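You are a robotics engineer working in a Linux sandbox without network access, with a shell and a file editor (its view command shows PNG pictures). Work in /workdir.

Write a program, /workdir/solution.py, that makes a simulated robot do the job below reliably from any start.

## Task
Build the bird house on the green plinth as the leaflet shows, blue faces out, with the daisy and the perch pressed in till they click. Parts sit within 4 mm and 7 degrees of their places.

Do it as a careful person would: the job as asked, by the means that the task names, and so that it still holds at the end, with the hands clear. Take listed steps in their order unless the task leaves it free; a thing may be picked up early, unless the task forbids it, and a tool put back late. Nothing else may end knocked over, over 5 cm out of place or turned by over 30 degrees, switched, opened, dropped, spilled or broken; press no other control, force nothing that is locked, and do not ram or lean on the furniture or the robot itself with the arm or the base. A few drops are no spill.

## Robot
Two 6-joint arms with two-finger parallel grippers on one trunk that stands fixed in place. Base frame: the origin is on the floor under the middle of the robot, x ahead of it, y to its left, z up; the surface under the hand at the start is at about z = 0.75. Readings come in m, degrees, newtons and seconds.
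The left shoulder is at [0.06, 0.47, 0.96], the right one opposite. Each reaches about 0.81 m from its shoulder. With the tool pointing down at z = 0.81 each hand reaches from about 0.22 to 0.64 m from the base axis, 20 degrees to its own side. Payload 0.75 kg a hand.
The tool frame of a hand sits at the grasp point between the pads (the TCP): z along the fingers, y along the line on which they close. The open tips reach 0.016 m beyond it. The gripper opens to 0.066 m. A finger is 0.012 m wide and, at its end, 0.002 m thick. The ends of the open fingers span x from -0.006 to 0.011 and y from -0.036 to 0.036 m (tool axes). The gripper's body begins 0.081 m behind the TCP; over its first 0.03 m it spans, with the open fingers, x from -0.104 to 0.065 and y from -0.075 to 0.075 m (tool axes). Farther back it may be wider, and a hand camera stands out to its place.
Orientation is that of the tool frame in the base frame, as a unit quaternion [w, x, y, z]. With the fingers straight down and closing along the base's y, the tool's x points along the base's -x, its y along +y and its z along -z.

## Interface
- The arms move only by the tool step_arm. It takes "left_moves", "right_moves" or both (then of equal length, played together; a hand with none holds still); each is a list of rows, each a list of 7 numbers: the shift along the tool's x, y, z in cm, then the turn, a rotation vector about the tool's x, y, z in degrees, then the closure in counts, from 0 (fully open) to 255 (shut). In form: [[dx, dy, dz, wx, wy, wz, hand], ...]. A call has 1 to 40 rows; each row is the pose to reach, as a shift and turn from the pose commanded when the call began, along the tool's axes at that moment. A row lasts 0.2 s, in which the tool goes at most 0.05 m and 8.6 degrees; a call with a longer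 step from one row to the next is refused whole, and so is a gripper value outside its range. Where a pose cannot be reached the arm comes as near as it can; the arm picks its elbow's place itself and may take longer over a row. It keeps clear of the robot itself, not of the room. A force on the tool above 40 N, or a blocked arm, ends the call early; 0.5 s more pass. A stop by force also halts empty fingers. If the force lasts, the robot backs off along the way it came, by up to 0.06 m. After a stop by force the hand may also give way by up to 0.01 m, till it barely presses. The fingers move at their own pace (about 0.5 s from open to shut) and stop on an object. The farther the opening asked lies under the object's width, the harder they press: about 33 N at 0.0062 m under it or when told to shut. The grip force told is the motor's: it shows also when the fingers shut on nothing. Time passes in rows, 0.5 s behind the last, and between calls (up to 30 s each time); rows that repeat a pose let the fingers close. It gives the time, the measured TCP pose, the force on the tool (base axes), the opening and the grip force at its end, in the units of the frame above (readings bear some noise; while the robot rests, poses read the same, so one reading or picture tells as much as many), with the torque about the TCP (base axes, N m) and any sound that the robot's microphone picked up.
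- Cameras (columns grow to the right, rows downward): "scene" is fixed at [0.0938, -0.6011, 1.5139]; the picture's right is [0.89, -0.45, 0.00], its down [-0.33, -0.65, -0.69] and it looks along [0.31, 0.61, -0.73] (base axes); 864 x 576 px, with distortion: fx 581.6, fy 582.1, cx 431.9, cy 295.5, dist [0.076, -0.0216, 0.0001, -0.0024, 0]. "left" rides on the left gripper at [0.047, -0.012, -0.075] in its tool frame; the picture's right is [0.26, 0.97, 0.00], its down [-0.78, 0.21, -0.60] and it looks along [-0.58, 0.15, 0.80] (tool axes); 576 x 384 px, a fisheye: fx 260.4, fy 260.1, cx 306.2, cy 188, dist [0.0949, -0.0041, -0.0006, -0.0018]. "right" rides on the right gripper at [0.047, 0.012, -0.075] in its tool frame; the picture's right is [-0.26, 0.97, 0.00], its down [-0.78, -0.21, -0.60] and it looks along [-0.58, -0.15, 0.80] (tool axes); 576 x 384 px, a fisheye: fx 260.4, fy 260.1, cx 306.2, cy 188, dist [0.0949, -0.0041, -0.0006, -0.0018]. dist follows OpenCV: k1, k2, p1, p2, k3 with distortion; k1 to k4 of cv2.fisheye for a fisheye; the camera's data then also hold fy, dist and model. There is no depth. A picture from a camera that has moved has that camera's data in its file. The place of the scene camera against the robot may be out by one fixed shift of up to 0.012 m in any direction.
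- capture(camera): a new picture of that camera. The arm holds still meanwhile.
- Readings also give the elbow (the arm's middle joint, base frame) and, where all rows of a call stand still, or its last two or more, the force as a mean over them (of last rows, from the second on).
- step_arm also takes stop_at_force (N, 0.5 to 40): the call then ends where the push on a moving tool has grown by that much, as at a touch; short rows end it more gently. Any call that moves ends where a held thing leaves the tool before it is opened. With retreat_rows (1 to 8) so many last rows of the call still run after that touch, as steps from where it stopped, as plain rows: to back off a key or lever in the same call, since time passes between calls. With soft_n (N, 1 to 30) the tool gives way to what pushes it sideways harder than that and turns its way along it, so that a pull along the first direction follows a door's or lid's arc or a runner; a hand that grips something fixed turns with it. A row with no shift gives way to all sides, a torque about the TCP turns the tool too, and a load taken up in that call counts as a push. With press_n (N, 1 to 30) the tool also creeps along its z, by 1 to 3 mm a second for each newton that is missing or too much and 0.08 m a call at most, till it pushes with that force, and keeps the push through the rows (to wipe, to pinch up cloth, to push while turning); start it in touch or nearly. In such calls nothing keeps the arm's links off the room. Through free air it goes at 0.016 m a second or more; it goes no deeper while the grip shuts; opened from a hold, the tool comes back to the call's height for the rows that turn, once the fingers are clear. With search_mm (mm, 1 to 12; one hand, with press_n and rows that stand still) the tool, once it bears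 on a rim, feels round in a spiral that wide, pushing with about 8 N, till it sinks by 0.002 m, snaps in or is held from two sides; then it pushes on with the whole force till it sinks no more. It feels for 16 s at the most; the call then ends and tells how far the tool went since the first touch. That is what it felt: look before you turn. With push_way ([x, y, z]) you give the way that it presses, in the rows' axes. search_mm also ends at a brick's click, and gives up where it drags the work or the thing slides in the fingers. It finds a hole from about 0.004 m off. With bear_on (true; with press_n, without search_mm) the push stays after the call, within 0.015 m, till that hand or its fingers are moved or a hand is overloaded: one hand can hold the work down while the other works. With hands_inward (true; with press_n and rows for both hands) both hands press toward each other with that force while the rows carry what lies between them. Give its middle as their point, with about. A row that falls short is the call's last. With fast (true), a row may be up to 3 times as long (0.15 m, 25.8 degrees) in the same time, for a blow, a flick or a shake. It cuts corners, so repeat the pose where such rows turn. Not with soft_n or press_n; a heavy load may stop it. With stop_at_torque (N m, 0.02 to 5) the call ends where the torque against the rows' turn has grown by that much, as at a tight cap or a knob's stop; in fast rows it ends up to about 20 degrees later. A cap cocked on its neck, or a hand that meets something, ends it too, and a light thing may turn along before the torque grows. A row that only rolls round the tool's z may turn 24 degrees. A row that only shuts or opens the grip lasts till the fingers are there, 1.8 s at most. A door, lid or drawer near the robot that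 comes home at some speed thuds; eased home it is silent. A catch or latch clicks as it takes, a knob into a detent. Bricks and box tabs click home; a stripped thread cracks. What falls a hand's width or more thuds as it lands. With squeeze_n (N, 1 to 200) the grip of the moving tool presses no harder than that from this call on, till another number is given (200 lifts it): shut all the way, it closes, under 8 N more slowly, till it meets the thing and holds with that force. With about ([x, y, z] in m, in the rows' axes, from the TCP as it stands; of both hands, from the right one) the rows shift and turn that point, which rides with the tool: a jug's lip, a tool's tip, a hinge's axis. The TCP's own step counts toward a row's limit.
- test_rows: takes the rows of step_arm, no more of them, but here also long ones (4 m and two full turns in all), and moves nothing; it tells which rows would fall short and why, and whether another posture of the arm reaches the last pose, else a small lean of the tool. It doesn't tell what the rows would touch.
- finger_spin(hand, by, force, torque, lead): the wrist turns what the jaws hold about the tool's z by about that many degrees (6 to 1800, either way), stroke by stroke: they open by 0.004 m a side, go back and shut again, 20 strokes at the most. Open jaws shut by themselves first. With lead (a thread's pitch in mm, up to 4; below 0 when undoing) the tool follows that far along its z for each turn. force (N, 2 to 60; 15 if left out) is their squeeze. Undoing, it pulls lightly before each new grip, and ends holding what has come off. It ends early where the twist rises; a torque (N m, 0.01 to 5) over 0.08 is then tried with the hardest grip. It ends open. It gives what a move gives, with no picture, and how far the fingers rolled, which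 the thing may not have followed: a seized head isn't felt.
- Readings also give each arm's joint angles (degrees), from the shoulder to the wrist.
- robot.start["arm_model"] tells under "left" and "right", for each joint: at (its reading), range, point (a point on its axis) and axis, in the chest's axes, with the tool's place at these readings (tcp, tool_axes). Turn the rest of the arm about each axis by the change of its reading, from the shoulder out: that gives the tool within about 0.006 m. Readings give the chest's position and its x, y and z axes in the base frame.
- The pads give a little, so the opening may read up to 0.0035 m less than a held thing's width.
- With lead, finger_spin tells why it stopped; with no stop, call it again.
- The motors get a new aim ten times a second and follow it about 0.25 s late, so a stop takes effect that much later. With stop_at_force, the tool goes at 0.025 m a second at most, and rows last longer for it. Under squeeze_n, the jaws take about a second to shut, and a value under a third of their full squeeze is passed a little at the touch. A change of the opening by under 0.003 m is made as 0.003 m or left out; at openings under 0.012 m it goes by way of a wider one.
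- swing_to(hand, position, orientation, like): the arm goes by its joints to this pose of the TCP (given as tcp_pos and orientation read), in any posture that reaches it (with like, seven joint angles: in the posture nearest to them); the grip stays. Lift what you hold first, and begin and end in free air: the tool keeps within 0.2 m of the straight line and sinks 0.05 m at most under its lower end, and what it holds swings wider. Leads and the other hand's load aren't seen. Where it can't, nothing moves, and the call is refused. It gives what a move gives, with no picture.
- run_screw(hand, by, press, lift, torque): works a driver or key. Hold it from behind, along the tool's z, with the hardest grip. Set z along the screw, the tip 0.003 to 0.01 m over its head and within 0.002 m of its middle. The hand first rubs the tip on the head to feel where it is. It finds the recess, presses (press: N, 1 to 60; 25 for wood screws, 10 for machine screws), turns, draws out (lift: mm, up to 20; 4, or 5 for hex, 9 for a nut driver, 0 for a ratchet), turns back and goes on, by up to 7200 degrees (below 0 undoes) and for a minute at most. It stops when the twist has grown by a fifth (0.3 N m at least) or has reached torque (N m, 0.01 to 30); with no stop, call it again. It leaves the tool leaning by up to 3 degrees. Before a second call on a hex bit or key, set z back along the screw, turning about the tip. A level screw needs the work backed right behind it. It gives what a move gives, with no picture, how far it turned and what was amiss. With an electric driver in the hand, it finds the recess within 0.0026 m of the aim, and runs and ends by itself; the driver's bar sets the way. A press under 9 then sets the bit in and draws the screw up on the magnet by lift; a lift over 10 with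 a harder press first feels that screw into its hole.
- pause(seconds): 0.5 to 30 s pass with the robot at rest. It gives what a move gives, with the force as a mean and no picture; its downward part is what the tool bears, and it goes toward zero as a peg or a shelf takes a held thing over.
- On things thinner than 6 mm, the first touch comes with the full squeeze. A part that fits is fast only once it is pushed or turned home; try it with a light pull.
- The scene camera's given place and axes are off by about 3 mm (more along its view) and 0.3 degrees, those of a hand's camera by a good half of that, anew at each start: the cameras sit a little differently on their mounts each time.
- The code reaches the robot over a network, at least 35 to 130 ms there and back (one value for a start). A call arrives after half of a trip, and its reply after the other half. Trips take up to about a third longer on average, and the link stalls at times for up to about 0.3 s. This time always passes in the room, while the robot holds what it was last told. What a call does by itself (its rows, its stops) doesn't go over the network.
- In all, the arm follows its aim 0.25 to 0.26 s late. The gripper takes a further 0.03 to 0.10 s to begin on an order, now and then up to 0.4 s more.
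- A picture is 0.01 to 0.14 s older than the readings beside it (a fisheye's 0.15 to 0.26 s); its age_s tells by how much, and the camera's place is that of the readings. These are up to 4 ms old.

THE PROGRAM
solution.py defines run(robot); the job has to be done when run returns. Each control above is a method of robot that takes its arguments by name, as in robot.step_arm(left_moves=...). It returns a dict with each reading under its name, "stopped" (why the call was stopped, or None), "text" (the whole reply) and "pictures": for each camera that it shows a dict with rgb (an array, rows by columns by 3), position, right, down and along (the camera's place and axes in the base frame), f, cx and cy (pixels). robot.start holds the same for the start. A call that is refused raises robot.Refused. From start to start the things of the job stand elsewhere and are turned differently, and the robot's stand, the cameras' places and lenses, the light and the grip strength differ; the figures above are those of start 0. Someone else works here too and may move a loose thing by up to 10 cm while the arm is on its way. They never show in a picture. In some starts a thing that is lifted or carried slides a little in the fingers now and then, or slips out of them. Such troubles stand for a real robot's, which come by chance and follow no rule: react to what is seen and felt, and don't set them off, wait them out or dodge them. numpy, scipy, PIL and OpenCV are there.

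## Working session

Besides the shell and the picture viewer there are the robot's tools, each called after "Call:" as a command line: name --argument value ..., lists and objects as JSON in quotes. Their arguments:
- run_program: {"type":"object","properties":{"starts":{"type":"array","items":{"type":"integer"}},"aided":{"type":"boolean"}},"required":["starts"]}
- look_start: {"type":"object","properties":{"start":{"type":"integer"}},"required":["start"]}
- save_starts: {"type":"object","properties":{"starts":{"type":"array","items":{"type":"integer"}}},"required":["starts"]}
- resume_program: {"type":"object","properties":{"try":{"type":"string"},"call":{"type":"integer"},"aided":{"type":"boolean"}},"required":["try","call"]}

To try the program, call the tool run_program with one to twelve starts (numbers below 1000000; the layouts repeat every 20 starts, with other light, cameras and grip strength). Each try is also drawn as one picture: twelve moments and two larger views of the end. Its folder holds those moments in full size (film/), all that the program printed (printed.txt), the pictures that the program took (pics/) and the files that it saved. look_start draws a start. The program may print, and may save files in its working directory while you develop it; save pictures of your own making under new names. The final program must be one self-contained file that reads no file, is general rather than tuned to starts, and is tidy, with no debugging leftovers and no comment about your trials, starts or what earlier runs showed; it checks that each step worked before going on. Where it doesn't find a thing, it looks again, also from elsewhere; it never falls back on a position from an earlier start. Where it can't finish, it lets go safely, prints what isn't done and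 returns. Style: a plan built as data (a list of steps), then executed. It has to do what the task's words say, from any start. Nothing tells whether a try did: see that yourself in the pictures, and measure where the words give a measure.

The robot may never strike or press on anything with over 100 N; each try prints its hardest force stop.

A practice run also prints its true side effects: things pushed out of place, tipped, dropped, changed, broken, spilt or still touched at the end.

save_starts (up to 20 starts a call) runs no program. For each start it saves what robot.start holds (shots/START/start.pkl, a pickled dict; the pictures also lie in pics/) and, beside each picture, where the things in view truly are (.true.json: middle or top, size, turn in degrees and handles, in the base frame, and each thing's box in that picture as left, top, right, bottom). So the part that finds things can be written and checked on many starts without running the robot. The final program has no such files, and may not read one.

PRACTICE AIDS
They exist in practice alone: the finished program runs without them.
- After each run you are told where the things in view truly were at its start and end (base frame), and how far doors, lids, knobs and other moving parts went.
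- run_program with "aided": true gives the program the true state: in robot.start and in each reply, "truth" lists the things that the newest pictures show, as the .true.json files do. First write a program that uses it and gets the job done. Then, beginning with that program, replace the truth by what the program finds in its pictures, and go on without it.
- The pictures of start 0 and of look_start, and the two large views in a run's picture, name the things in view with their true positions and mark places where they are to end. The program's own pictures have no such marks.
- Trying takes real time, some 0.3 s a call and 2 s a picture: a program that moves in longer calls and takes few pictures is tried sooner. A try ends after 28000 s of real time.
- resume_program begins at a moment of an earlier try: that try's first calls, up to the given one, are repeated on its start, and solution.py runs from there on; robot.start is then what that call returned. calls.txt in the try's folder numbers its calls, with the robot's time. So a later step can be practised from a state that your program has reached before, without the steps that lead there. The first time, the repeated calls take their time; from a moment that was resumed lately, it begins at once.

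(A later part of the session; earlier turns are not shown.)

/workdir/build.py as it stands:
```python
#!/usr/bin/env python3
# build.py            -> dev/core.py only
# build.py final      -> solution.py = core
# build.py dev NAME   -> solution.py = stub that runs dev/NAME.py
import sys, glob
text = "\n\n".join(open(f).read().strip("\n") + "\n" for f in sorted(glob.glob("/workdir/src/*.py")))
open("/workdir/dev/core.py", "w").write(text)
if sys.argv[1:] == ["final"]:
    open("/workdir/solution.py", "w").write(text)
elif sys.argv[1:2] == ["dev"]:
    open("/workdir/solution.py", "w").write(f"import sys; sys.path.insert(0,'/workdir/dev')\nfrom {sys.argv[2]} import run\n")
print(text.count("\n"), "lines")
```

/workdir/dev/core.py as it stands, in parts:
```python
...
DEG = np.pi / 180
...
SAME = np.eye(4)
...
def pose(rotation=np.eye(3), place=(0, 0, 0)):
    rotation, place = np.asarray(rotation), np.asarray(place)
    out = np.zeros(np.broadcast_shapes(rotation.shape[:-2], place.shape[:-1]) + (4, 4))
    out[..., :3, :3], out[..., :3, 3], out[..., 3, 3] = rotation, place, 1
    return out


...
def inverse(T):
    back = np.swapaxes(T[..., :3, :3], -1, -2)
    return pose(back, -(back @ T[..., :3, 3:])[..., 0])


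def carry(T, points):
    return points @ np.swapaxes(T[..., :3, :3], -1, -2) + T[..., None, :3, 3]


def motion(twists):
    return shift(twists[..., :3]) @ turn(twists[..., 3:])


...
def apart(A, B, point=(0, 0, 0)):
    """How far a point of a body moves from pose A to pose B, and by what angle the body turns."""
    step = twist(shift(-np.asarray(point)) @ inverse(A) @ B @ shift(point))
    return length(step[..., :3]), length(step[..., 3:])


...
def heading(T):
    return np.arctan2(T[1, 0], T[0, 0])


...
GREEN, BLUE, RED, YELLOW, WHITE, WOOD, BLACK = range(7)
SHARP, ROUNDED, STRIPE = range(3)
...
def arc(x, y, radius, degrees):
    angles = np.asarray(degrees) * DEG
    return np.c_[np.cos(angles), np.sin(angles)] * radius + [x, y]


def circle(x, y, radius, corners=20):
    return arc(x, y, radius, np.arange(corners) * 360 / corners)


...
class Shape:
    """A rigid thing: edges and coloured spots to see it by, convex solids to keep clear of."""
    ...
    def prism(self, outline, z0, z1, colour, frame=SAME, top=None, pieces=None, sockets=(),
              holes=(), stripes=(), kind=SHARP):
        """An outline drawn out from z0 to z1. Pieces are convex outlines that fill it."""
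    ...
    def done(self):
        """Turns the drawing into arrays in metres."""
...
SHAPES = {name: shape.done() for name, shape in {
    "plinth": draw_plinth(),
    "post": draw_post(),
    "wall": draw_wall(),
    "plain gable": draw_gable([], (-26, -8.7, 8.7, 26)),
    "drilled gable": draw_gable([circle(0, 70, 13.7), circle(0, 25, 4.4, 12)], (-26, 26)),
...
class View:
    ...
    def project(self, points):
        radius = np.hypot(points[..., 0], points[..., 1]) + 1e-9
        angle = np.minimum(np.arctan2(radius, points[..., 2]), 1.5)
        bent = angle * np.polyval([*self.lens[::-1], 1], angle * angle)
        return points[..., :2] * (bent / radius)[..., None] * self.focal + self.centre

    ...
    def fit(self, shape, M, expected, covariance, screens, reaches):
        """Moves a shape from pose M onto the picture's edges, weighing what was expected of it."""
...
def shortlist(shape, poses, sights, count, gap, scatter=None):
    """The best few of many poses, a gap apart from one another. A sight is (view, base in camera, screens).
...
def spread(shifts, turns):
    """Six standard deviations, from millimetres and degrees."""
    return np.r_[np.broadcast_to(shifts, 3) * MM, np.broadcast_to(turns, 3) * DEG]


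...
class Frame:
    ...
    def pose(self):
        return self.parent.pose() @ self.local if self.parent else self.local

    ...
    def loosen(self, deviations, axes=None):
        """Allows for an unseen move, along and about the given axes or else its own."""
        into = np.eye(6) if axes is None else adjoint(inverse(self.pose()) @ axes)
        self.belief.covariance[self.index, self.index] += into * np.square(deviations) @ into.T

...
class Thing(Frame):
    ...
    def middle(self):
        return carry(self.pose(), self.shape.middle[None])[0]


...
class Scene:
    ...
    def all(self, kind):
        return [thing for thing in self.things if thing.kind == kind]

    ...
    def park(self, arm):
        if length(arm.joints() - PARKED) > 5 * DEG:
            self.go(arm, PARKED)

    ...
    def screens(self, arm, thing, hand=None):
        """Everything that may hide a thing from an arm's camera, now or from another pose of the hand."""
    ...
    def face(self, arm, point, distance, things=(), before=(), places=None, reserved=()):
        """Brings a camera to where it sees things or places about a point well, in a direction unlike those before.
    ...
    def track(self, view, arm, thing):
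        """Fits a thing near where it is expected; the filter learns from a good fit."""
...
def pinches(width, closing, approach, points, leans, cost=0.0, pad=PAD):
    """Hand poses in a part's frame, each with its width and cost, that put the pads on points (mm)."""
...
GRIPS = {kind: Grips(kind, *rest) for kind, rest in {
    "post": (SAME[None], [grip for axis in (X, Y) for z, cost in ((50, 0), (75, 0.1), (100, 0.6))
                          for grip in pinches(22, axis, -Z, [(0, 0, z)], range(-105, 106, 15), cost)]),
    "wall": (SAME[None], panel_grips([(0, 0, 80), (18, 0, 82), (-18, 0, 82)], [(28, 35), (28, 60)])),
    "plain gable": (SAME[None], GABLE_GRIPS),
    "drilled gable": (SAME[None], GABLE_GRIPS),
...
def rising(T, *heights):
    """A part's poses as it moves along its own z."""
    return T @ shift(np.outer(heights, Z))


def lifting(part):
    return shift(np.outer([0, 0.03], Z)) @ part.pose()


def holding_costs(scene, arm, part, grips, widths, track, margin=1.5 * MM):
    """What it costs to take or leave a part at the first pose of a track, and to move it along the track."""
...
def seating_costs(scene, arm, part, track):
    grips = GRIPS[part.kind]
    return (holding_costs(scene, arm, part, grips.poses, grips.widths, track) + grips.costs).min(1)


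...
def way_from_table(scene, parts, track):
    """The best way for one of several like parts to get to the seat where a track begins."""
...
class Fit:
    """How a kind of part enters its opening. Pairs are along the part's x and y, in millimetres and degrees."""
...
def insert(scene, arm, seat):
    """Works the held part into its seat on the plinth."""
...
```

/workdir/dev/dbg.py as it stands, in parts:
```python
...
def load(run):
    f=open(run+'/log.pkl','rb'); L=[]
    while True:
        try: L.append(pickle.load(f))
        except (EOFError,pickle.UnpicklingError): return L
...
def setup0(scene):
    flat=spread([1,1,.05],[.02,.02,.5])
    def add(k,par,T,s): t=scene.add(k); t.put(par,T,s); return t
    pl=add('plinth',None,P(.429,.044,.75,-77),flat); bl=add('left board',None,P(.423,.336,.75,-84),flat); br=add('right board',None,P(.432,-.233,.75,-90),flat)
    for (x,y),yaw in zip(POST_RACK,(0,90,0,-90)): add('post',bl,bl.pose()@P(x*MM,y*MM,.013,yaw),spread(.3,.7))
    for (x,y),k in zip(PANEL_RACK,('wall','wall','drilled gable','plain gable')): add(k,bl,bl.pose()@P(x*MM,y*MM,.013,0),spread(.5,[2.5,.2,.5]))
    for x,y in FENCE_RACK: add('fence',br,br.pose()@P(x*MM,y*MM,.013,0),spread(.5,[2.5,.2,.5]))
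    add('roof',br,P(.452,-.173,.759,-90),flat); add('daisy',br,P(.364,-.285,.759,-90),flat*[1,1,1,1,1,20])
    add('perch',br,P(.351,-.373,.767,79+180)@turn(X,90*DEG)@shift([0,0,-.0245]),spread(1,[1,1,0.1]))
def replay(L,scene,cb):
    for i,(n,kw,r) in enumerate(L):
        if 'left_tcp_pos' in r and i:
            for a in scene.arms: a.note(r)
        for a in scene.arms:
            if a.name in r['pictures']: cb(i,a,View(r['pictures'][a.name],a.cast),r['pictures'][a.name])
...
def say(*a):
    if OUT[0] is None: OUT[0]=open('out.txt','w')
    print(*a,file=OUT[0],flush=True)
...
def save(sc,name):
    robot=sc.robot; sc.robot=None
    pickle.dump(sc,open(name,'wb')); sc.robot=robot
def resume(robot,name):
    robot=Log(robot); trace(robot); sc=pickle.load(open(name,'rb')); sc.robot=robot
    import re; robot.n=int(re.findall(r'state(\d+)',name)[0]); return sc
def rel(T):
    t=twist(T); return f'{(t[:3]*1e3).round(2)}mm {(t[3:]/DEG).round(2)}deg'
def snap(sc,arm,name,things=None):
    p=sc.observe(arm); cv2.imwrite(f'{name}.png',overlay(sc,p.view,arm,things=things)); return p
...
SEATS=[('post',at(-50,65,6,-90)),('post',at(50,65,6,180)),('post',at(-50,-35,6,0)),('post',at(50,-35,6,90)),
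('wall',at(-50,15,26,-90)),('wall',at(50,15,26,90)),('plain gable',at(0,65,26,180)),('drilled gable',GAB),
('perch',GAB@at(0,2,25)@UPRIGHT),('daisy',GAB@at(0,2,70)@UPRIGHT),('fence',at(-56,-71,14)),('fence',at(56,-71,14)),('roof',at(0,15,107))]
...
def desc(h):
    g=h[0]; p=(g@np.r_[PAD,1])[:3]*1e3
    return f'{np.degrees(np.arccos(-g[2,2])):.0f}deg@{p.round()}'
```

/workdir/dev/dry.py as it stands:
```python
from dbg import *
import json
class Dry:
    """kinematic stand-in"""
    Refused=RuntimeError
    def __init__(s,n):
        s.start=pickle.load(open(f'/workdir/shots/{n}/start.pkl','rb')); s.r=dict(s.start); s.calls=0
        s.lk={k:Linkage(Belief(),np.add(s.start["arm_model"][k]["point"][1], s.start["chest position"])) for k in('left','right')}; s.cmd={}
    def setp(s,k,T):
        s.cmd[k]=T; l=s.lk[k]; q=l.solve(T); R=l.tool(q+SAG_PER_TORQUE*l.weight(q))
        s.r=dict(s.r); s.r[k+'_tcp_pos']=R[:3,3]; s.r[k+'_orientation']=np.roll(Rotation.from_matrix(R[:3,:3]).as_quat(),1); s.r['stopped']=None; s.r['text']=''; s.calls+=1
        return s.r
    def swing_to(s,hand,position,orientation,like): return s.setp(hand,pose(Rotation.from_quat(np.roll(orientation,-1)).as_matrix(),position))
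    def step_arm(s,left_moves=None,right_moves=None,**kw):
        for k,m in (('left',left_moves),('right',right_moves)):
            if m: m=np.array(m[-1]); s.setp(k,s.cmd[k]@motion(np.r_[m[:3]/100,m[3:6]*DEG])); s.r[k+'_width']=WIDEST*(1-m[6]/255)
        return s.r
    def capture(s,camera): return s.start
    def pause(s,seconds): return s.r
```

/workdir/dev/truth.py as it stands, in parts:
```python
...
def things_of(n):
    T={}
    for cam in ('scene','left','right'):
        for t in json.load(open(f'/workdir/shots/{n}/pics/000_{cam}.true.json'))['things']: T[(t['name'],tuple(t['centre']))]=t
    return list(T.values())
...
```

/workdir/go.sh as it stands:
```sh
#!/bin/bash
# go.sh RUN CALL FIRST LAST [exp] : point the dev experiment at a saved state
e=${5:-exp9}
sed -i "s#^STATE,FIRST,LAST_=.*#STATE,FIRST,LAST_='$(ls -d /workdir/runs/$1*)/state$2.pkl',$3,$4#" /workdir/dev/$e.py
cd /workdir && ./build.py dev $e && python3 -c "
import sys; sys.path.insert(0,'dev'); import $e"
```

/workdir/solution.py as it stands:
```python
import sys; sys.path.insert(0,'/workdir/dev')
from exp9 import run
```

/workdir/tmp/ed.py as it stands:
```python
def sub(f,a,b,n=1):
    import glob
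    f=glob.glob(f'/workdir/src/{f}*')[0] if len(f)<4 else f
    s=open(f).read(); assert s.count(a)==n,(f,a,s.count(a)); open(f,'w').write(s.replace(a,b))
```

```bash
cd /workdir && grep -v ' pic ' runs/027*/out.txt | cut -c1-130 | head -120
```

```text
=== wall way 1.0 left 15deg@[ 0.  0. 80.] None
in hand vs plan [ 0.33 -0.    1.08]mm [ 0.03 -0.02 -0.14]deg 0.0047
cost 0.6
[351]   seen  slip [-0.1  0.  -0.1][-0.1 -0.3  0.1] plinth [-0.7 -0.2 -0. ]
[356]   hover [ 1 -1] [0.2 3.1 4.4][12.1 0. -0.1]
[357]   press  [0.2 2.6 -3.8][11.8 -0.  0.2]
[358]   press  [-1.6 -2.2 -9.3][11.2 0.2 0. ]
[359]   press  [-0.8 -2.4 -14.4][7.4 0.3 -0.2]
[360]   press  [-1.5 -3.2 -18.2][2.9 -0.  0. ]
[361]   press  [-0.5 -2.4 -23.1][-0.5 -0.  0.1]
[362]   press  [-1.2 -0.7 -24.7][-0.2 0.1 -0.2]
[363]   enter  [-1.1 -0.4 -24.7][-0.1 0.1 -0.2]
[367]   seen [-1.8 -0.1 -24.3][0.1 -0.2 -0. ] slip [-1.1  0.2  0.4][ 0.1  0.4 -0.2] plinth [0.3 0.1 0. ]
[368]   press  [1.6 -0.4 -40.3][-0.2 -0.2 0.1]
[369]   press  [1.7 -0.9 -54.8][-0.4 -0.4 0.3]
[370]   press  [1.3 -1.5 -69.3][-0.2 -0.1 0.1]
[371]   press  [0.8 -0.5 -84.4][-0.3 -0.2 0.5]
[372]   press  [0.5 -0.3 -95.2][-0.3 -0.  0.2]
[373]   push_home  [0.5 -0.1 -95.2][-0.3 -0.  0.2]
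[377]   seen [2.8  0. -93.6][-0.5 -1.2 0.2] slip [ 0.7 -0.2 -0.8][-0.4  1.2  0. ] plinth [ 0.2 -0.2  0.1]
[384] done 52s [ 0.23  0.11 -0.22]mm [-0.1   0.99  0.6 ]deg
=== wall way 3.5 left 45deg@[18.  0. 82.] None
in hand vs plan [0.79 0.38 0.41]mm [ 0.37 -0.48  0.21]deg 0.0047
cost 2.7
[408]   seen  slip [-0.3  0.1  0.9][ 0.  -0.2 -0.1] plinth [-0.1 -0.1  0. ]
[410]   hover [1 1] [0.4 -1.9 4.4][-12.1  0.1 -0.1]
[411]   press  [-3.1 -0.6 -5.9][-12.  0.7  0.3]
[412]   press  [-2.1  2.9 -12.3][-11.6  0.8  0.5]
[413]   press  [-0.1  1.7 -15.8][-7.7 0.7 0.5]
[414]   press  [-0.3  3. -21.3][-3.5 0.6 0.8]
[415]   press  [-1.4  2.3 -26.2][0.1 0.9 0.5]
[416]   press  [-1.6  2.7 -30.5][0.3 1. 0.7]
[417]   enter  [-1.6  2.7 -30.5][0.3 1. 0.7]
[421]   seen [-1.1  1.5 -29.5][0.3 0.6 0.4] slip [ 0. -0.  0.][-0.2  0.3  0.1] plinth [-0.4  0.2  0.1]
[422]   press  [-3.5  1.8 -46.9][-0.2 1.4 0.6]
[423]   press  [-2.7  2. -64.6][-0.3 1.4 0.7]
[424]   press  [-2.1  2.2 -82.9][-0.4 1.3 1.1]
[425]   press  [-1.6  0.4 -94.4][-0.5 1.1 0.7]
[426]   push_home  [-1.8  0.8 -93.7][-0.4 0.9 0.9]
[430]   seen [-1.  0.7 -93.5][-0.5 0.5 0.9] slip [-0.1  0.1  0.4][0.  0.4 0. ] plinth [ 0.4  0.2 -0.1]
[437] done 60s [ 0.06 -0.09 -0.07]mm [ 0.14 -0.38  0.15]deg
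=== plain gable way 1.4 left 30deg@[  0.   0. 132.] None
in hand vs plan [-1.14 -0.37  0.33]mm [-0.08  0.31 -0.44]deg 0.0047
cost 0.7
[460]   seen  slip [0.3 0.1 0.8][ 0.   0.8 -0.1] plinth [0.2 0.  0.1]
[463]   hover [1 1] [-2. -2.1 3.6][-11.9  3.1 -0.1]
[464]   press  [-0.9 -1.2 -4.1][-12.  2.9 -0. ]
[465]   press  [1.9 3.1 -9.3][-11.4  2.5  0.1]
[466]   press  [2.6  2.9 -13.6][-7.3 1.4 0.1]
[467]   press  [2.7  2.9 -19.2][-3.5 0.3 -0. ]
[468]   press  [3.4  3.1 -23.4][0.3 -0.5 -0. ]
[469]   press  [1.3  2.5 -27.9][0.4 -0.4 -0.1]
[470]   enter  [0.2  1.8 -27.7][0.2 -0.2 -0.2]
[474]   seen [0.2  1.3 -28.5][0.1 0.1 0.1] slip [0.6 0.1 0.3][-0.3 -0.3 -0. ] plinth [-0.1 -0.2 -0.1]
[475]   press  [1.6 -0.4 -45.3][0.1 -0.4 -0. ]
[476]   press  [2.6 -0.7 -62.2][0.1 -0.8 -0.1]
[477]   press  [2.6 -0.2 -78.2][-0.2 -0.3 -0.2]
[478]   press  [1.9 -1. -92.7][-0.2 -0.5 -0.3]
[479]   press  [0.8 -1. -95.1][-0.2 -0.1 -0.2]
[480]   push_home  [0.4 -0.6 -95. ][-0.1 -0.1 0.1]
[484]   seen [2.1  0.2 -94.8][0. -0.9 0. ] slip [0.4 0.  0. ][ 0.   0.8 -0.1] plinth [-0.1  0.1 -0. ]
[491] done 48s [0.06 0.31 0.55]mm [-0.09 -0.01 -0.19]deg
=== drilled gable way 0.9 left 30deg@[ -0.   0. 132.] None
in hand vs plan [0.33 0.48 0.8 ]mm [ 0.13  0.03 -0.12]deg 0.0047
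cost 0.6
[511]   seen  slip [-0.5 -0.1 -0.6][0.1 0.5 0. ] plinth [-0.1 -0.2  0. ]
[512]   hover [ 1 -1] [-1.2 2.6 5. ][11.9 3. -0.3]
[513]   press  [-2.3 1.8 -4. ][11.9 3.4 -0.2]
[514]   press  [2.5 -5.4 -7.8][11.3 2.9 -0.2]
[515]   press  [2.1 -5.7 -11.5][7.  1.7 -0.3]
[516]   press  [1.8 -5.7 -13.9][3.4 1. -0.3]
[517]   press  [1.7 -5.9 -17.2][-0.4 0.2 -0.3]
[518]   press  [0.9 -5.9 -20.3][-0.6 0.1 -0.5]
[519]   enter  [1.4 -4.7 -19.8][-0.3 0. -0.6]
[523]   seen [0.5 -3.7 -20.7][-0.  0.5 -0.5] slip [0.2 0.  0.4][-0.3  0.6  0. ] plinth [ 0.  -0.1  0. ]
[524]   press  [-5.  -0.5 -39.9][0.2 1. -0.5]
[525]   press  [-4.4 -1.1 -57.9][0.2 0.7 -0.6]
[526]   press  [-3.8 -0.6 -76.3][0.2 0.7 -0.8]
[527]   press  [-3.7 -0.8 -93.1][0.3 0.7 -0.7]
[528]   press  [-2.4  0.4 -94.3][0.3 0.5 -0.3]
[529]   push_home  [-2.1 -0.1 -94. ][0.2 0.4 -0.4]
[533]   seen [-1.6 -0.5 -93.5][-0.  0.3 -0.3] slip [-0.1  0.1 -0.3][ 0.3  0.  -0.2] plinth [-0.1  0.1 -0.1]
[540] done 49s [ 0.   -0.39  0.1 ]mm [-0.04 -0.06 -0.35]deg
```

View /workdir/runs/027_start0/film.png

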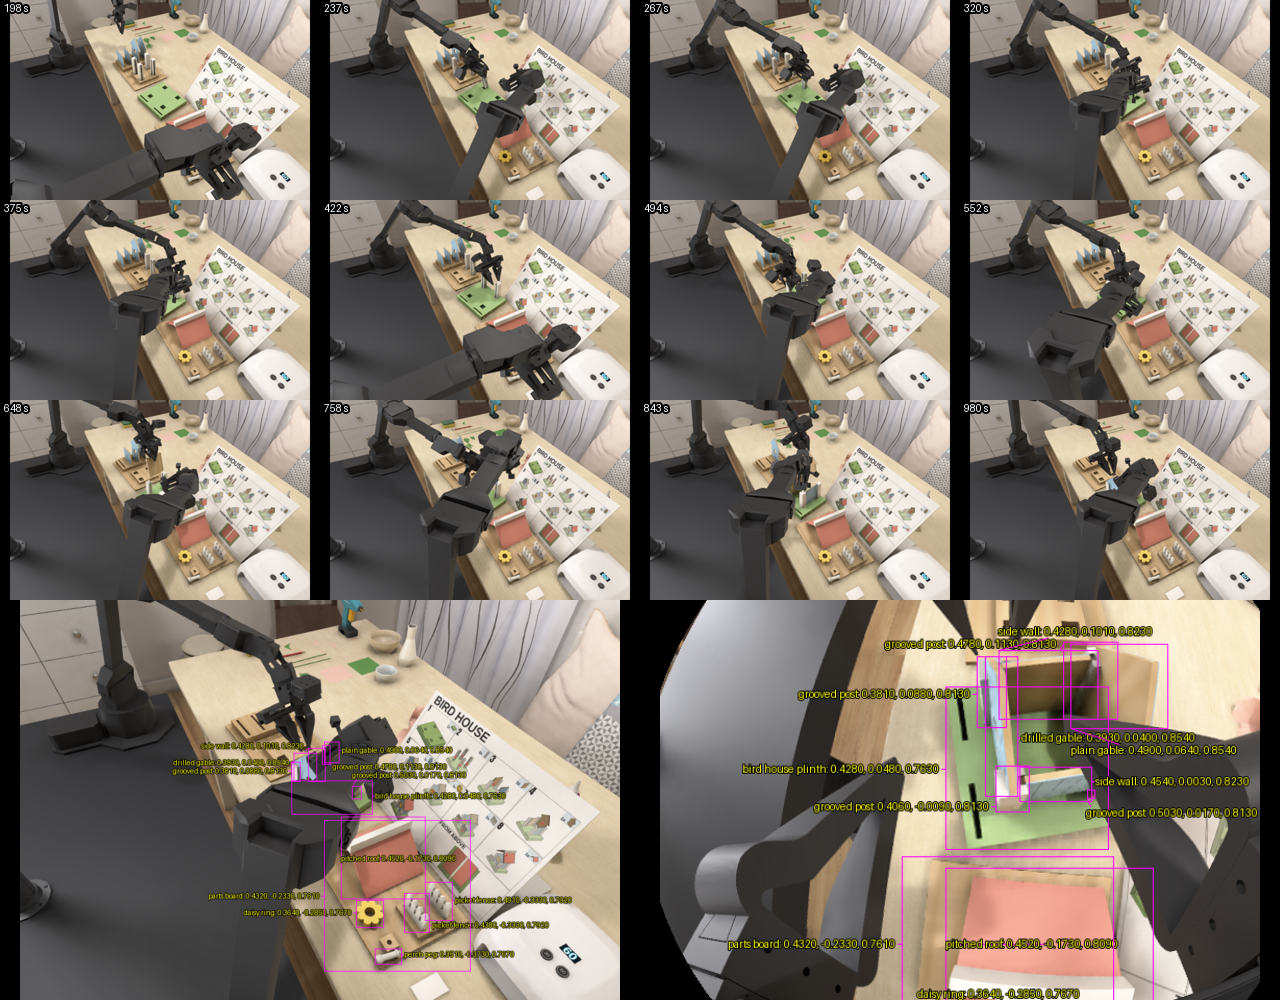

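```bash
cd /workdir; python3 - <<'EOF'
import sys; sys.path.insert(0,'dev')
from dbg import *
for n in (384,437,491,540):
    sc=pickle.load(open(f'runs/027_start0/state{n}.pkl','rb')); pl=sc.all('plinth')[0]
    print(n)
    for t in sc.things:
        if t.parent is pl:
            s=min((T for k,T in SEATS if k==t.kind),key=lambda T:apart(T,t.local)[0]); print('  ',t.kind,rel(inverse(s)@t.local))
EOF
grep ' pic ' runs/027*/out.txt | tail -8 | cut -c1-220
```

```text
384
   post [-0.27 -0.17 -0.29]mm [-0.03  0.14 -0.33]deg
   post [-0.41 -0.02 -0.37]mm [ 0.08  0.08 -0.02]deg
   post [-0.21 -0.63  0.01]mm [-0.42  0.16 -0.08]deg
   post [-0.08  0.23 -0.  ]mm [0.04 0.01 0.27]deg
   wall [ 0.23  0.11 -0.22]mm [-0.1   0.99  0.6 ]deg
437
   post [-0.2  -0.04  0.07]mm [-0.07  0.41 -0.54]deg
   post [-0.45 -0.07 -0.36]mm [0.07 0.13 0.07]deg
   post [ 0.   -0.73 -0.14]mm [-0.13  0.08 -0.6 ]deg
   post [0.01 0.23 0.03]mm [ 0.03 -0.04  0.1 ]deg
   wall [ 0.33  0.01 -0.27]mm [-0.14  1.18  0.6 ]deg
   wall [ 0.06 -0.09 -0.07]mm [ 0.14 -0.38  0.15]deg
491
   post [-0.07  0.13 -0.2 ]mm [ 0.08  0.24 -0.23]deg
   post [-0.53 -0.03 -0.16]mm [0.06 0.17 0.54]deg
   post [-0.16 -0.71 -0.1 ]mm [-0.1   0.07 -0.24]deg
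   post [-0.19  0.03  0.08]mm [-0.23  0.04  0.23]deg
   wall [ 0.54 -0.28 -0.22]mm [0.21 0.34 0.26]deg
   wall [-0.63 -0.03  0.01]mm [-0.   -0.35  0.3 ]deg
   plain gable [0.06 0.31 0.55]mm [-0.09 -0.01 -0.19]deg
540
   post [ 0.1  -0.07 -0.19]mm [ 0.1   0.01 -0.24]deg
   post [-0.49 -0.31 -0.14]mm [-0.17  0.1   1.26]deg
   post [-0.4  -0.99 -0.2 ]mm [-0.25  0.08 -0.16]deg
   post [-0.15 -0.08  0.21]mm [ 0.17 -0.01  0.31]deg
   wall [ 0.71 -0.66 -0.26]mm [-0.08  0.14  0.22]deg
   wall [-0.8  -0.14 -0.09]mm [0.08 0.31 0.42]deg
   drilled gable [ 0.   -0.39  0.1 ]mm [-0.04 -0.06 -0.35]deg
   plain gable [-0.1   0.28  0.69]mm [ 0.01  0.03 -0.12]deg
[509] r pic plinth:110/0.95 roof:180/1.00 leftbo:78/0.94 post:54/0.75 post:36/0.98 wall:64/0.87 wall:58/0.87 drille:162/0.75 plaing:61/0.72 rightb:77/0.79
[511] l pic plinth:18/1.00 roof:79/0.93 post:45/0.88 post:33/0.89 wall:28/0.78 drille:97/0.75 plaing:65/0.67 rightb:72/0.95 daisy:19/0.40!0.9
[521] r pic plinth:145/0.94 roof:180/0.97 leftbo:75/0.91 post:20/0.84 post:51/0.76 post:35/0.93 wall:53/0.82 wall:60/0.82 drille:87/0.96 plaing:60/0.83 rightb:77/0.80
[523] l pic plinth:28/0.99 roof:56/1.00 post:60/0.87 post:31/0.97 wall:44/0.70 drille:95/0.82 plaing:93/0.76 rightb:76/0.93 daisy:19/0.58
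[531] r pic plinth:136/0.96 roof:179/0.97 leftbo:37/0.99 post:52/0.72!0.3 post:33/0.97 wall:41/0.83 wall:57/0.86 drille:49/0.87 plaing:60/0.76 rightb:78/0.78
[533] l pic plinth:78/0.95 roof:20/0.99 post:81/0.77 post:40/0.89 post:45/0.97 wall:104/0.81 wall:30/0.88 drille:96/0.81 plaing:70/0.90 rightb:47/0.90
[538] l pic plinth:69/0.88 roof:55/0.98 post:73/0.89 post:67/0.81 post:40/0.97 wall:69/0.71 wall:67/0.77 drille:80/0.97 plaing:117/0.79 rightb:47/0.95
[540] r pic plinth:147/0.91 roof:178/0.99 leftbo:83/0.93 post:39/0.93 post:51/0.72!0.3 post:33/0.95 wall:64/0.74 wall:57/0.87 drille:74/0.77 plaing:60/0.78 rightb:78/0.76
```

```bash
cd /workdir && python3 - <<'EOF'
import sys; sys.path.insert(0,'tmp')
from ed import sub
sub('20', "        self.spacing = spacing\n", "        self.spacing, self.round = spacing, False\n")
sub('20', "        profile = np.array(profile, float)\n", "        profile, self.round = np.array(profile, float), True\n")
sub('30', "            rows = np.c_[across, np.cross(points, across)]\n", "            rows = np.c_[across, np.cross(points, across) * [1, 1, not shape.round]]\n")
EOF
cat > dev/exp10.py <<'EOF'
from dbg import *
STATE,FIRST,LAST_='',0,0
def run(robot):
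    sc=resume(robot,STATE); robot=sc.robot; pl=sc.all('plinth')[0]; l,r=sc.arms
    for t in sc.things: t.shape=SHAPES[t.kind]
    sc.park(l)
    for kind in ('daisy','perch'):
        t=sc.all(kind)[0]; before=[]; say(kind,t.middle()*1e3,t.pose()[:3,2])
        for i in range(4):
            before.append(sc.face(r,t.middle(),.11,[t],before)); t.loosen(spread(2,2)); snap(sc,r,f'{kind}{i}',[t]); say(kind,t.middle()*1e3,t.pose()[:3,2])
            say(r.lens.project(carry(inverse(r.camera.pose()),t.middle()[None])))
    save(sc,f'state{robot.n}.pkl')
EOF
python3 - <<'EOF'
s=open('/workdir/dev/dbg.py').read()
s=s.replace("sc.robot=robot\n    import re;","sc.robot=robot\n    for t in sc.things: t.shape=SHAPES[t.kind]\n    import re;")
open('/workdir/dev/dbg.py','w').write(s)
EOF
./go.sh 027 540 0 0 exp10
```

```text
1783 lines
```

Call:
resume_program --try "027_start0" --call 540 --aided true

```text
start 0: the program ran to its end; ended at 1031 s after 25 calls; force stops 0; side effects: none; picture: runs/028_start0/film.png
truly, at the start (base frame, m): bird house plinth middle [0.429, 0.044, 0.763], turned -77.0 degrees; grooved post middle [0.388, 0.292, 0.82], turned -84.0 degrees; grooved post middle [0.467, 0.3, 0.82], turned 6.0 degrees; grooved post middle [0.394, 0.227, 0.82], turned -84.0 degrees; grooved post middle [0.474, 0.236, 0.82], turned -174.0 degrees; side wall middle [0.343, 0.408, 0.81], turned -84.0 degrees; side wall middle [0.391, 0.413, 0.81], turned -84.0 degrees; drilled gable middle [0.442, 0.418, 0.841], turned -84.0 degrees; plain gable middle [0.487, 0.423, 0.841], turned -84.0 degrees; picket fence middle [0.438, -0.333, 0.792], turned -90.0 degrees; picket fence middle [0.491, -0.333, 0.792], turned -90.0 degrees; pitched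 roof middle [0.452, -0.173, 0.809], turned -90.0 degrees; daisy ring middle [0.364, -0.285, 0.767], turned -90.0 degrees; perch peg middle [0.351, -0.373, 0.767], turned 79.0 degrees; parts board middle [0.432, -0.233, 0.761], turned -90.0 degrees; leaflet middle [0.65, -0.19, 0.883], turned -90.0 degrees
truly, at the end (base frame, m): bird house plinth middle [0.428, 0.048, 0.763], turned -75.0 degrees; grooved post middle [0.503, 0.017, 0.813], turned 105.0 degrees; grooved post middle [0.381, 0.088, 0.813], turned -75.0 degrees; grooved post middle [0.478, 0.113, 0.813], turned -165.0 degrees; grooved post middle [0.406, -0.009, 0.813], turned 15.0 degrees; side wall middle [0.428, 0.101, 0.823], turned -166.0 degrees; side wall middle [0.454, 0.003, 0.823], turned 15.0 degrees; drilled gable middle [0.393, 0.04, 0.854], turned -76.0 degrees; plain gable middle [0.49, 0.064, 0.854], turned 105.0 degrees; picket fence middle [0.438, -0.333, 0.792], turned -90.0 degrees; picket fence middle [0.491, -0.333, 0.792], turned -90.0 degrees; pitched roof middle [0.452, -0.173, 0.809], turned -90.0 degrees; daisy ring middle [0.364, -0.285, 0.767], turned -90.0 degrees; perch peg middle [0.351, -0.373, 0.767], turned 79.0 degrees; gel swatch tile middle [0.39, -0.45, 0.751], turned -90.0 degrees; parts board middle [0.432, -0.233, 0.761], turned -90.0 degrees
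truly, parts that move: thirty second key slides from 0 (shut) to 2 (open) mm: -0 at the start, -0 to -0 on the way, -0 at the end
```

```bash
cd /workdir && cat runs/028*/out.txt | sed -E 's/ (plinth|roof|leftbo|post|wall|drille|plaing|rightb|fence):[^ ]*//g' | cut -c1-130; cat > tmp/crop.py <<'EOF'
import sys,re,cv2,numpy as np,glob
run=glob.glob(f'/workdir/runs/{sys.argv[1]}*')[0]
uv=[list(map(float,re.findall(r'[-\d.]+',l))) for l in open(run+'/out.txt') if l.startswith('[[')]
ims=[]
for (u,v),n in zip(uv,[f'{k}{i}' for k in('daisy','perch') for i in range(4)]):
    im=cv2.copyMakeBorder(cv2.imread(f'{run}/{n}.png'),200,200,200,200,0); ims.append(im[int(2*v)+20:int(2*v)+380,int(2*u)+20:int(2*u)+380])
cv2.imwrite('/workdir/tmp/a.png',np.vstack([np.hstack(ims[:4]),np.hstack(ims[4:])]))
EOF
python3 tmp/crop.py 028
```

```text
daisy [ 360.87 -289.96  772.01] [-0.01 -0.02  1.  ]
[544] r pic daisy:134/0.87
daisy [ 362.53 -286.1   771.74] [0.   0.01 1.  ]
[[294.64 105.79]]
[547] r pic daisy:157/0.94 perch:22/0.91
daisy [ 359.77 -288.53  770.9 ] [-0.01 -0.    1.  ]
[[274.46 106.11]]
[550] r pic daisy:160/0.92
daisy [ 363.11 -290.37  771.59] [-0.   -0.01  1.  ]
[[257.13  74.93]]
[553] r pic daisy:135/0.95
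daisy [ 366.4  -290.39  770.59] [0. 0. 1.]
[[332.23  84.94]]
perch [ 349.   -375.79  764.33] [-0.97  0.23  0.09]
[556] r pic daisy:55/0.11!0.7 perch:66/0.95
perch [ 347.74 -376.59  765.76] [-0.99  0.17  0.  ]
[[260.78  77.41]]
[559] r pic daisy:125/0.13!0.7 perch:64/0.91
perch [ 347.72 -375.98  765.39] [-0.99  0.17  0.03]
[[304.   111.27]]
[562] r pic daisy:95/0.31!0.6 perch:50/0.83
perch [ 347.32 -376.04  764.05] [-0.99  0.17  0.02]
[[274.89  99.36]]
[565] r pic daisy:79/0.08!0.7 perch:47/0.74
perch [ 348.48 -376.34  764.41] [-0.99  0.15  0.05]
[[272.4   89.56]]
```

View /workdir/tmp/a.png

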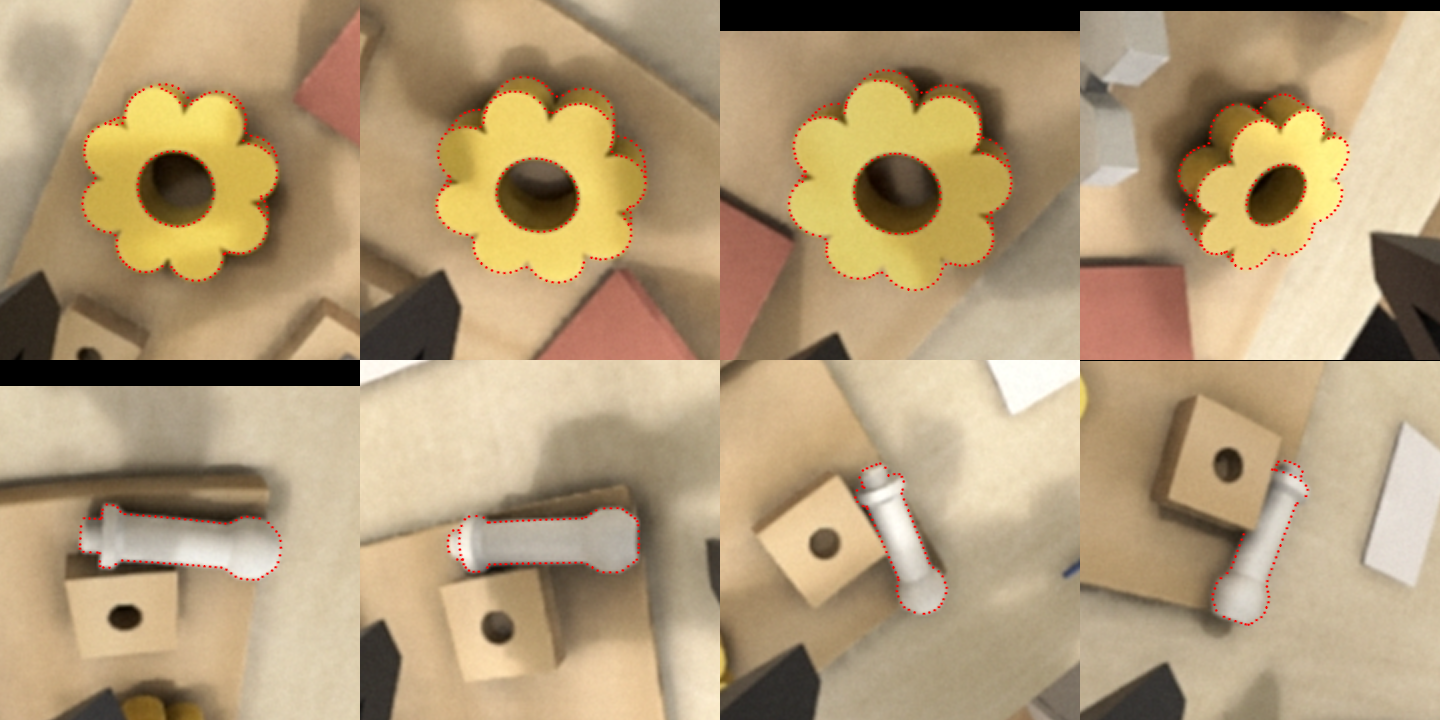

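```bash
cd /workdir && python3 - <<'EOF'
import sys; sys.path.insert(0,'dev')
from truth import *
for n in (0,8):
  for t in things_of(n):
    if any(k in t['name'] for k in ('daisy','perch','roof','fence')): print(n,{k:v for k,v in t.items() if k!='box'})
EOF
```

```text
0 {'name': 'picket fence', 'centre': [0.438, -0.333, 0.792], 'size': [0.06, 0.006, 0.058], 'yaw': -90.0, 'tilt': 0, 'foot_top_z': [0.763, 0.821]}
0 {'name': 'picket fence', 'centre': [0.491, -0.333, 0.792], 'size': [0.06, 0.006, 0.058], 'yaw': -90.0, 'tilt': 0, 'foot_top_z': [0.763, 0.821]}
0 {'name': 'pitched roof', 'centre': [0.452, -0.173, 0.809], 'size': [0.156, 0.152, 0.1], 'yaw': -90.0, 'tilt': 0, 'foot_top_z': [0.759, 0.859]}
0 {'name': 'daisy ring', 'centre': [0.364, -0.285, 0.767], 'size': [0.052, 0.052, 0.017], 'yaw': -90.0, 'tilt': 0, 'foot_top_z': [0.759, 0.776]}
0 {'name': 'perch peg', 'centre': [0.351, -0.373, 0.767], 'size': [0.016, 0.016, 0.049], 'yaw': 79.0, 'tilt': 90, 'foot_top_z': [0.757, 0.776]}
8 {'name': 'picket fence', 'centre': [0.364, -0.372, 0.792], 'size': [0.06, 0.006, 0.058], 'yaw': -86.0, 'tilt': 0, 'foot_top_z': [0.763, 0.821]}
8 {'name': 'picket fence', 'centre': [0.417, -0.368, 0.792], 'size': [0.06, 0.006, 0.058], 'yaw': -86.0, 'tilt': 0, 'foot_top_z': [0.763, 0.821]}
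8 {'name': 'pitched roof', 'centre': [0.369, -0.211, 0.809], 'size': [0.156, 0.152, 0.1], 'yaw': -86.0, 'tilt': 0, 'foot_top_z': [0.759, 0.859]}
8 {'name': 'daisy ring', 'centre': [0.288, -0.328, 0.767], 'size': [0.052, 0.052, 0.017], 'yaw': -86.0, 'tilt': 0, 'foot_top_z': [0.759, 0.776]}
8 {'name': 'perch peg', 'centre': [0.294, -0.396, 0.79], 'size': [0.016, 0.016, 0.049], 'yaw': -86.0, 'tilt': 0, 'foot_top_z': [0.766, 0.815]}
```

```bash
cd /workdir && cat > tmp/dz.py <<'EOF'
import sys,copy; sys.path.insert(0,'dev')
from dbg import *
L=load('runs/028_start0')
def shape(R,r,bore,z0,z1=17):
    petals = [(*centre, r) for centre in circle(0, 0, R, 8)]
    outline = np.concatenate([arc(*petal, 45 * i + np.linspace(-80, 80, 9)) for i, petal in enumerate(petals)])
    pieces = [circle(0, 0, 19, 8)] + [circle(*petal, 8) for petal in petals]
    s = Shape(5).prism(outline, z0, z1, YELLOW, pieces=pieces, holes=[circle(0, 0, bore,28)], kind=ROUNDED)
    return s.prism(circle(0, 0, 13), 0, z0, YELLOW, holes=[circle(0, 0, bore)], kind=ROUNDED).done()
sc=pickle.load(open('runs/027_start0/state540.pkl','rb'))
for t in sc.things: t.shape=SHAPES[t.kind]
d=sc.all('daisy')[0]; print(heading(d.pose())/DEG, sc.table.pose()[2,3])
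views=[]
def cb(i,a,v,p):
    if len(views)<4:
        for t in sc.things:
            if t.kind in('right board','roof','fence','plinth'): sc.track(v,a,t)
        views.append((v,a.camera.pose(),sc.screens(a,d)))
replay(L,sc,cb)
print('board z',sc.all('right board')[0].pose()[2,3])
cov=np.diag(spread(5,5)**2)
for p in [(18.5,7.5,9.9,5),(19,8,10.3,5),(19.5,8,10.5,5),(19.5,7.8,10.5,5),(19.2,8.2,10.5,5),(20,8,10.7,5),(19.5,8,10.5,4),(19.5,8,10.5,6),(19.5,8,10.2,5),(19.5,8,10.8,5)]:
    s=shape(*p); out=[]; sh=[]
    for v,C,scr in views:
        M=inverse(C)@d.pose(); g=M@motion(sc.dice.multivariate_normal(np.zeros(6),cov,3000))
        m=max((v.fit(s,G,M,cov,scr,(5,3.5,2.5,2,1.5,1.5)) for G in shortlist(s,g,[(v,SAME,scr)],4,.003)),key=lambda m:m.score)
        out.append(carry(C@m.pose,np.array([[0,0,.017]]))[0]*1e3); sh.append(m.edge_share)
    print(p,np.mean(out,0).round(1),np.std(out,0).round(2),np.round(sh,2))
EOF
python3 tmp/dz.py
```

```text
44.44198014577709 0.7482520424301339
board z 0.7480862566940311
(18.5, 7.5, 9.9, 5) [ 361.5 -289.9  780.6] [1.38 3.01 1.65] [0.   0.89 0.93 0.93]
(19, 8, 10.3, 5) [ 361.8 -289.7  775.1] [0.94 2.77 0.26] [0.   0.89 0.95 0.94]
(19.5, 8, 10.5, 5) [ 360.4 -289.6  776.9] [3.75 2.82 6.84] [0.   0.87 0.94 0.93]
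(19.5, 7.8, 10.5, 5) [ 362.3 -289.6  778.5] [0.28 2.83 8.  ] [0.   0.86 0.91 0.91]
(19.2, 8.2, 10.5, 5) [ 362.4 -283.   775.3] [0.51 8.55 3.86] [0.   0.91 0.94 0.94]
(20, 8, 10.7, 5) [ 362.8 -288.5  774.3] [0.86 1.47 5.91] [0.   0.87 0.91 0.91]
(19.5, 8, 10.5, 4) [ 363.4 -288.1  775.5] [1.31 0.56 4.8 ] [0.   0.89 0.93 0.92]
(19.5, 8, 10.5, 6) [ 363.6 -289.2  776.1] [1.89 2.09 5.06] [0.   0.88 0.93 0.91]
(19.5, 8, 10.2, 5) [ 362.8 -289.   775.9] [0.59 1.94 4.91] [0.   0.87 0.94 0.92]
(19.5, 8, 10.8, 5) [ 360.6 -287.6  777. ] [3.44 0.75 7.15] [0.   0.84 0.91 0.9 ]
```

```bash
cd /workdir && python3 - <<'EOF'
import sys; sys.path.insert(0,'tmp')
from ed import sub
sub('20', '''    petals = [(*centre, 7.5) for centre in circle(0, 0, 18.5, 8)]
    outline = np.concatenate([arc(*petal, 45 * i + np.linspace(-80, 80, 7)) for i, petal in enumerate(petals)])
    pieces = [circle(0, 0, 19, 8)] + [circle(*petal, 8) for petal in petals]
    shape = Shape(5).prism(outline, 5, 17, YELLOW, pieces=pieces, holes=[circle(0, 0, 9.9)], kind=ROUNDED)
    return shape.prism(circle(0, 0, 13), 0, 5, YELLOW, holes=[circle(0, 0, 9.9)], kind=ROUNDED)
''', '''    petals, bore = circle(0, 0, 19, 8), [circle(0, 0, 10.3)]
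    outline = np.concatenate([arc(*petal, 8.1, 45 * i + np.linspace(-80, 80, 8)) for i, petal in enumerate(petals)])
    pieces = [petals] + [circle(*petal, 8, 8) for petal in petals]
    shape = Shape(5).prism(outline, 5, 17, YELLOW, pieces=pieces, holes=bore, kind=ROUNDED)
    return shape.prism(circle(0, 0, 13), 0, 5, YELLOW, holes=bore, kind=ROUNDED)
''')
sub('76', 'pinches(52, X, -Z, [(0, 0, 13)]', 'pinches(52, X, -Z, [(0, 0, 13)]')
sub('80', '''    "fence": Fit(12, (30, 3), (5, 12), (3, 2.2), 0.9, 1.5),
''', '''    "fence": Fit(12, (30, 3), (5, 12), (3, 2.2), 0.9, 1.5),
    "perch": Fit(5, (2.8, 2.8), (9, 9), (1.8, 1.8), 1.4, 3),
    "daisy": Fit(5, (9.2, 9.2), (5, 5), (2.2, 2.2), 2.5, 3),
''')
EOF
./build.py; grep -h -o -i '.\{60\}\(click\|sound\|thud\).\{60\}' -r runs/*/printed.txt | head -3; python3 - <<'EOF'
import sys; sys.path.insert(0,'dev')
from dbg import *
L=load('runs/026_start0'); print([k for k in L[-1][2]]); print(L[-1][2]['text'][:1500])
print(GRIPS['daisy'].poses.shape,GRIPS['perch'].poses.shape)
sc=pickle.load(open('runs/028_start0/state565.pkl','rb'))
for t in sc.things: t.shape=SHAPES[t.kind]
pl=sc.all('plinth')[0]
for kind,seat in SEATS[8:10]:
    track=rising(pl.pose()@seat,0,.008,.02); g=GRIPS[kind]; part=sc.all(kind)[0]
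    print(kind,[desc((p[0],0))+('+' if p[0][0,1]>0 else '-') for p in g.poses])
    for a in sc.arms:
        print(a.name,'seat',seating_costs(sc,a,part,track).round(1)); print(a.name,'pick',holding_costs(sc,a,part,g.poses,g.widths,lifting(part)).min(1).round(1))
    w=way_from_table(sc,[part],track); print(w.cost,w.arm and w.arm.name,w.hold and desc(w.hold),w.next_hold and desc(w.next_hold))
EOF
```

```text
1785 lines
['stopped', 'text', 'clock', 'left_tcp_pos', 'left_orientation', 'left_ft_force', 'left_ft_torque', 'left_width', 'left_grip_force', 'left_joint angles', 'left_elbow', 'right_tcp_pos', 'right_orientation', 'right_ft_force', 'right_ft_torque', 'right_width', 'right_grip_force', 'right_joint angles', 'right_elbow', "left joints allow a turn about the tool's z of", 'chest position', 'chest axes', 'stopped in row 6 (left hand)', 'truth', 'pictures']
clock: 612.7
left_tcp_pos: [0.4302, 0.1052, 0.91]
left_orientation: [0.036, 0.284, 0.957, -0.049]
left_ft_force: [2.8, -3.3, 0.8]
left_ft_torque: [0.15, 0.15, 0.0]
left_width: 0.0186
left_grip_force: 0.2
left_joint angles: [43.4, 31.6, 0.0, 73.0, 3.3, 69.3, 9.4]
left_elbow: [0.2109, 0.327, 1.184]
right_tcp_pos: [0.3045, -0.466, 1.0228]
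right_orientation: [0.131, -0.032, 0.991, -0.001]
right_ft_force: [-1.4, -1.0, -0.8]
right_ft_torque: [0.06, -0.05, 0.04]
right_width: 0.0659
right_grip_force: 0.1
right_joint angles: [0.8, -31.4, 0.0, 127.4, 0.2, 69.0, -3.1]
right_elbow: [-0.0461, -0.471, 1.2471]
left joints allow a turn about the tool's z of: [180.0, -160.0]
chest position: [-0.0, -0.0, 0.9599]
chest axes: [[1.0, 0.0, 0.0], [0.0, 1.0, 0.0], [0.0, 0.0, 1.0]]
stopped in row 6 (left hand): the held thing left the tool; the commanded pose is now the measured one
(13, 8, 4, 4) (30, 18, 4, 4)
perch ['130deg@[ 0.  4. 15.]+', '130deg@[ 0.  3. 13.]-', '120deg@[ 0.  5. 15.]+', '120deg@[ 0.  4. 14.]-', '110deg@[ 0.  5. 16.]+', '110deg@[ 0.  4. 14.]-', '100deg@[ 0.  5. 17.]+', '100deg@[ 0.  5. 15.]-', '90deg@[ 0.  5. 18.]+', '90deg@[ 0.  5. 16.]-', '80deg@[ 0.  5. 19.]+', '80deg@[ 0.  5. 17.]-', '70deg@[ 0.  4. 20.]+', '70deg@[ 0.  5. 18.]-', '60deg@[ 0.  4. 20.]+', '60deg@[ 0.  5. 19.]-', '50deg@[ 0.  3. 21.]+', '50deg@[ 0.  4. 19.]-', '40deg@[ 0.  2. 21.]+', '40deg@[ 0.  4. 20.]-', '60deg@[ 0.  4. 44.]+', '60deg@[ 0.  5. 43.]-', '45deg@[ 0.  3. 45.]+', '45deg@[ 0.  4. 44.]-', '30deg@[ 0.  2. 46.]+', '30deg@[ 0.  3. 45.]-', '15deg@[ 0.  0. 46.]+', '15deg@[ 0.  2. 46.]-', '0deg@[ 0. -1. 46.]+', '0deg@[ 0.  1. 46.]-']
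left seat [inf inf inf inf inf inf inf inf inf inf inf inf inf inf inf 1.5 inf 1.7 inf 1.9 inf 2.3 inf 2.4 inf inf inf inf inf inf]
left pick [inf inf inf inf inf inf inf inf inf inf inf inf inf inf inf inf inf inf inf inf inf inf inf inf inf inf inf inf inf inf]
right seat [inf inf inf inf inf inf inf inf inf inf inf inf inf inf inf 1.7 inf 1.9 inf 2.1 inf 2.4 inf 3.  inf inf inf inf inf inf]
right pick [inf inf inf inf inf inf inf inf inf inf inf inf inf inf inf inf inf inf inf inf inf inf inf inf inf inf inf inf inf inf]
inf None None None
daisy ['60deg@[ 0.  4. 16.]+', '50deg@[ 0.  3. 17.]+', '40deg@[ 0.  2. 17.]+', '30deg@[ 0.  2. 18.]+', '20deg@[ 0.  1. 18.]+', '10deg@[ 0. -0. 18.]+', '0deg@[ 0. -1. 18.]+', '10deg@[ 0. -2. 18.]+', '20deg@[ 0. -3. 17.]+', '30deg@[ 0. -3. 17.]+', '40deg@[ 0. -4. 16.]+', '50deg@[ 0. -4. 15.]+', '60deg@[ 0. -5. 15.]+']
left seat [inf inf inf inf inf inf inf inf inf inf inf inf inf]
left pick [inf inf inf inf inf inf inf inf inf inf inf inf inf]
right seat [inf inf inf inf inf inf inf inf inf inf inf inf inf]
right pick [inf inf 2.3 1.6 0.7 0.5 0.5 0.5 0.8 1.5 3.3 3.4 inf]
inf None None None
```

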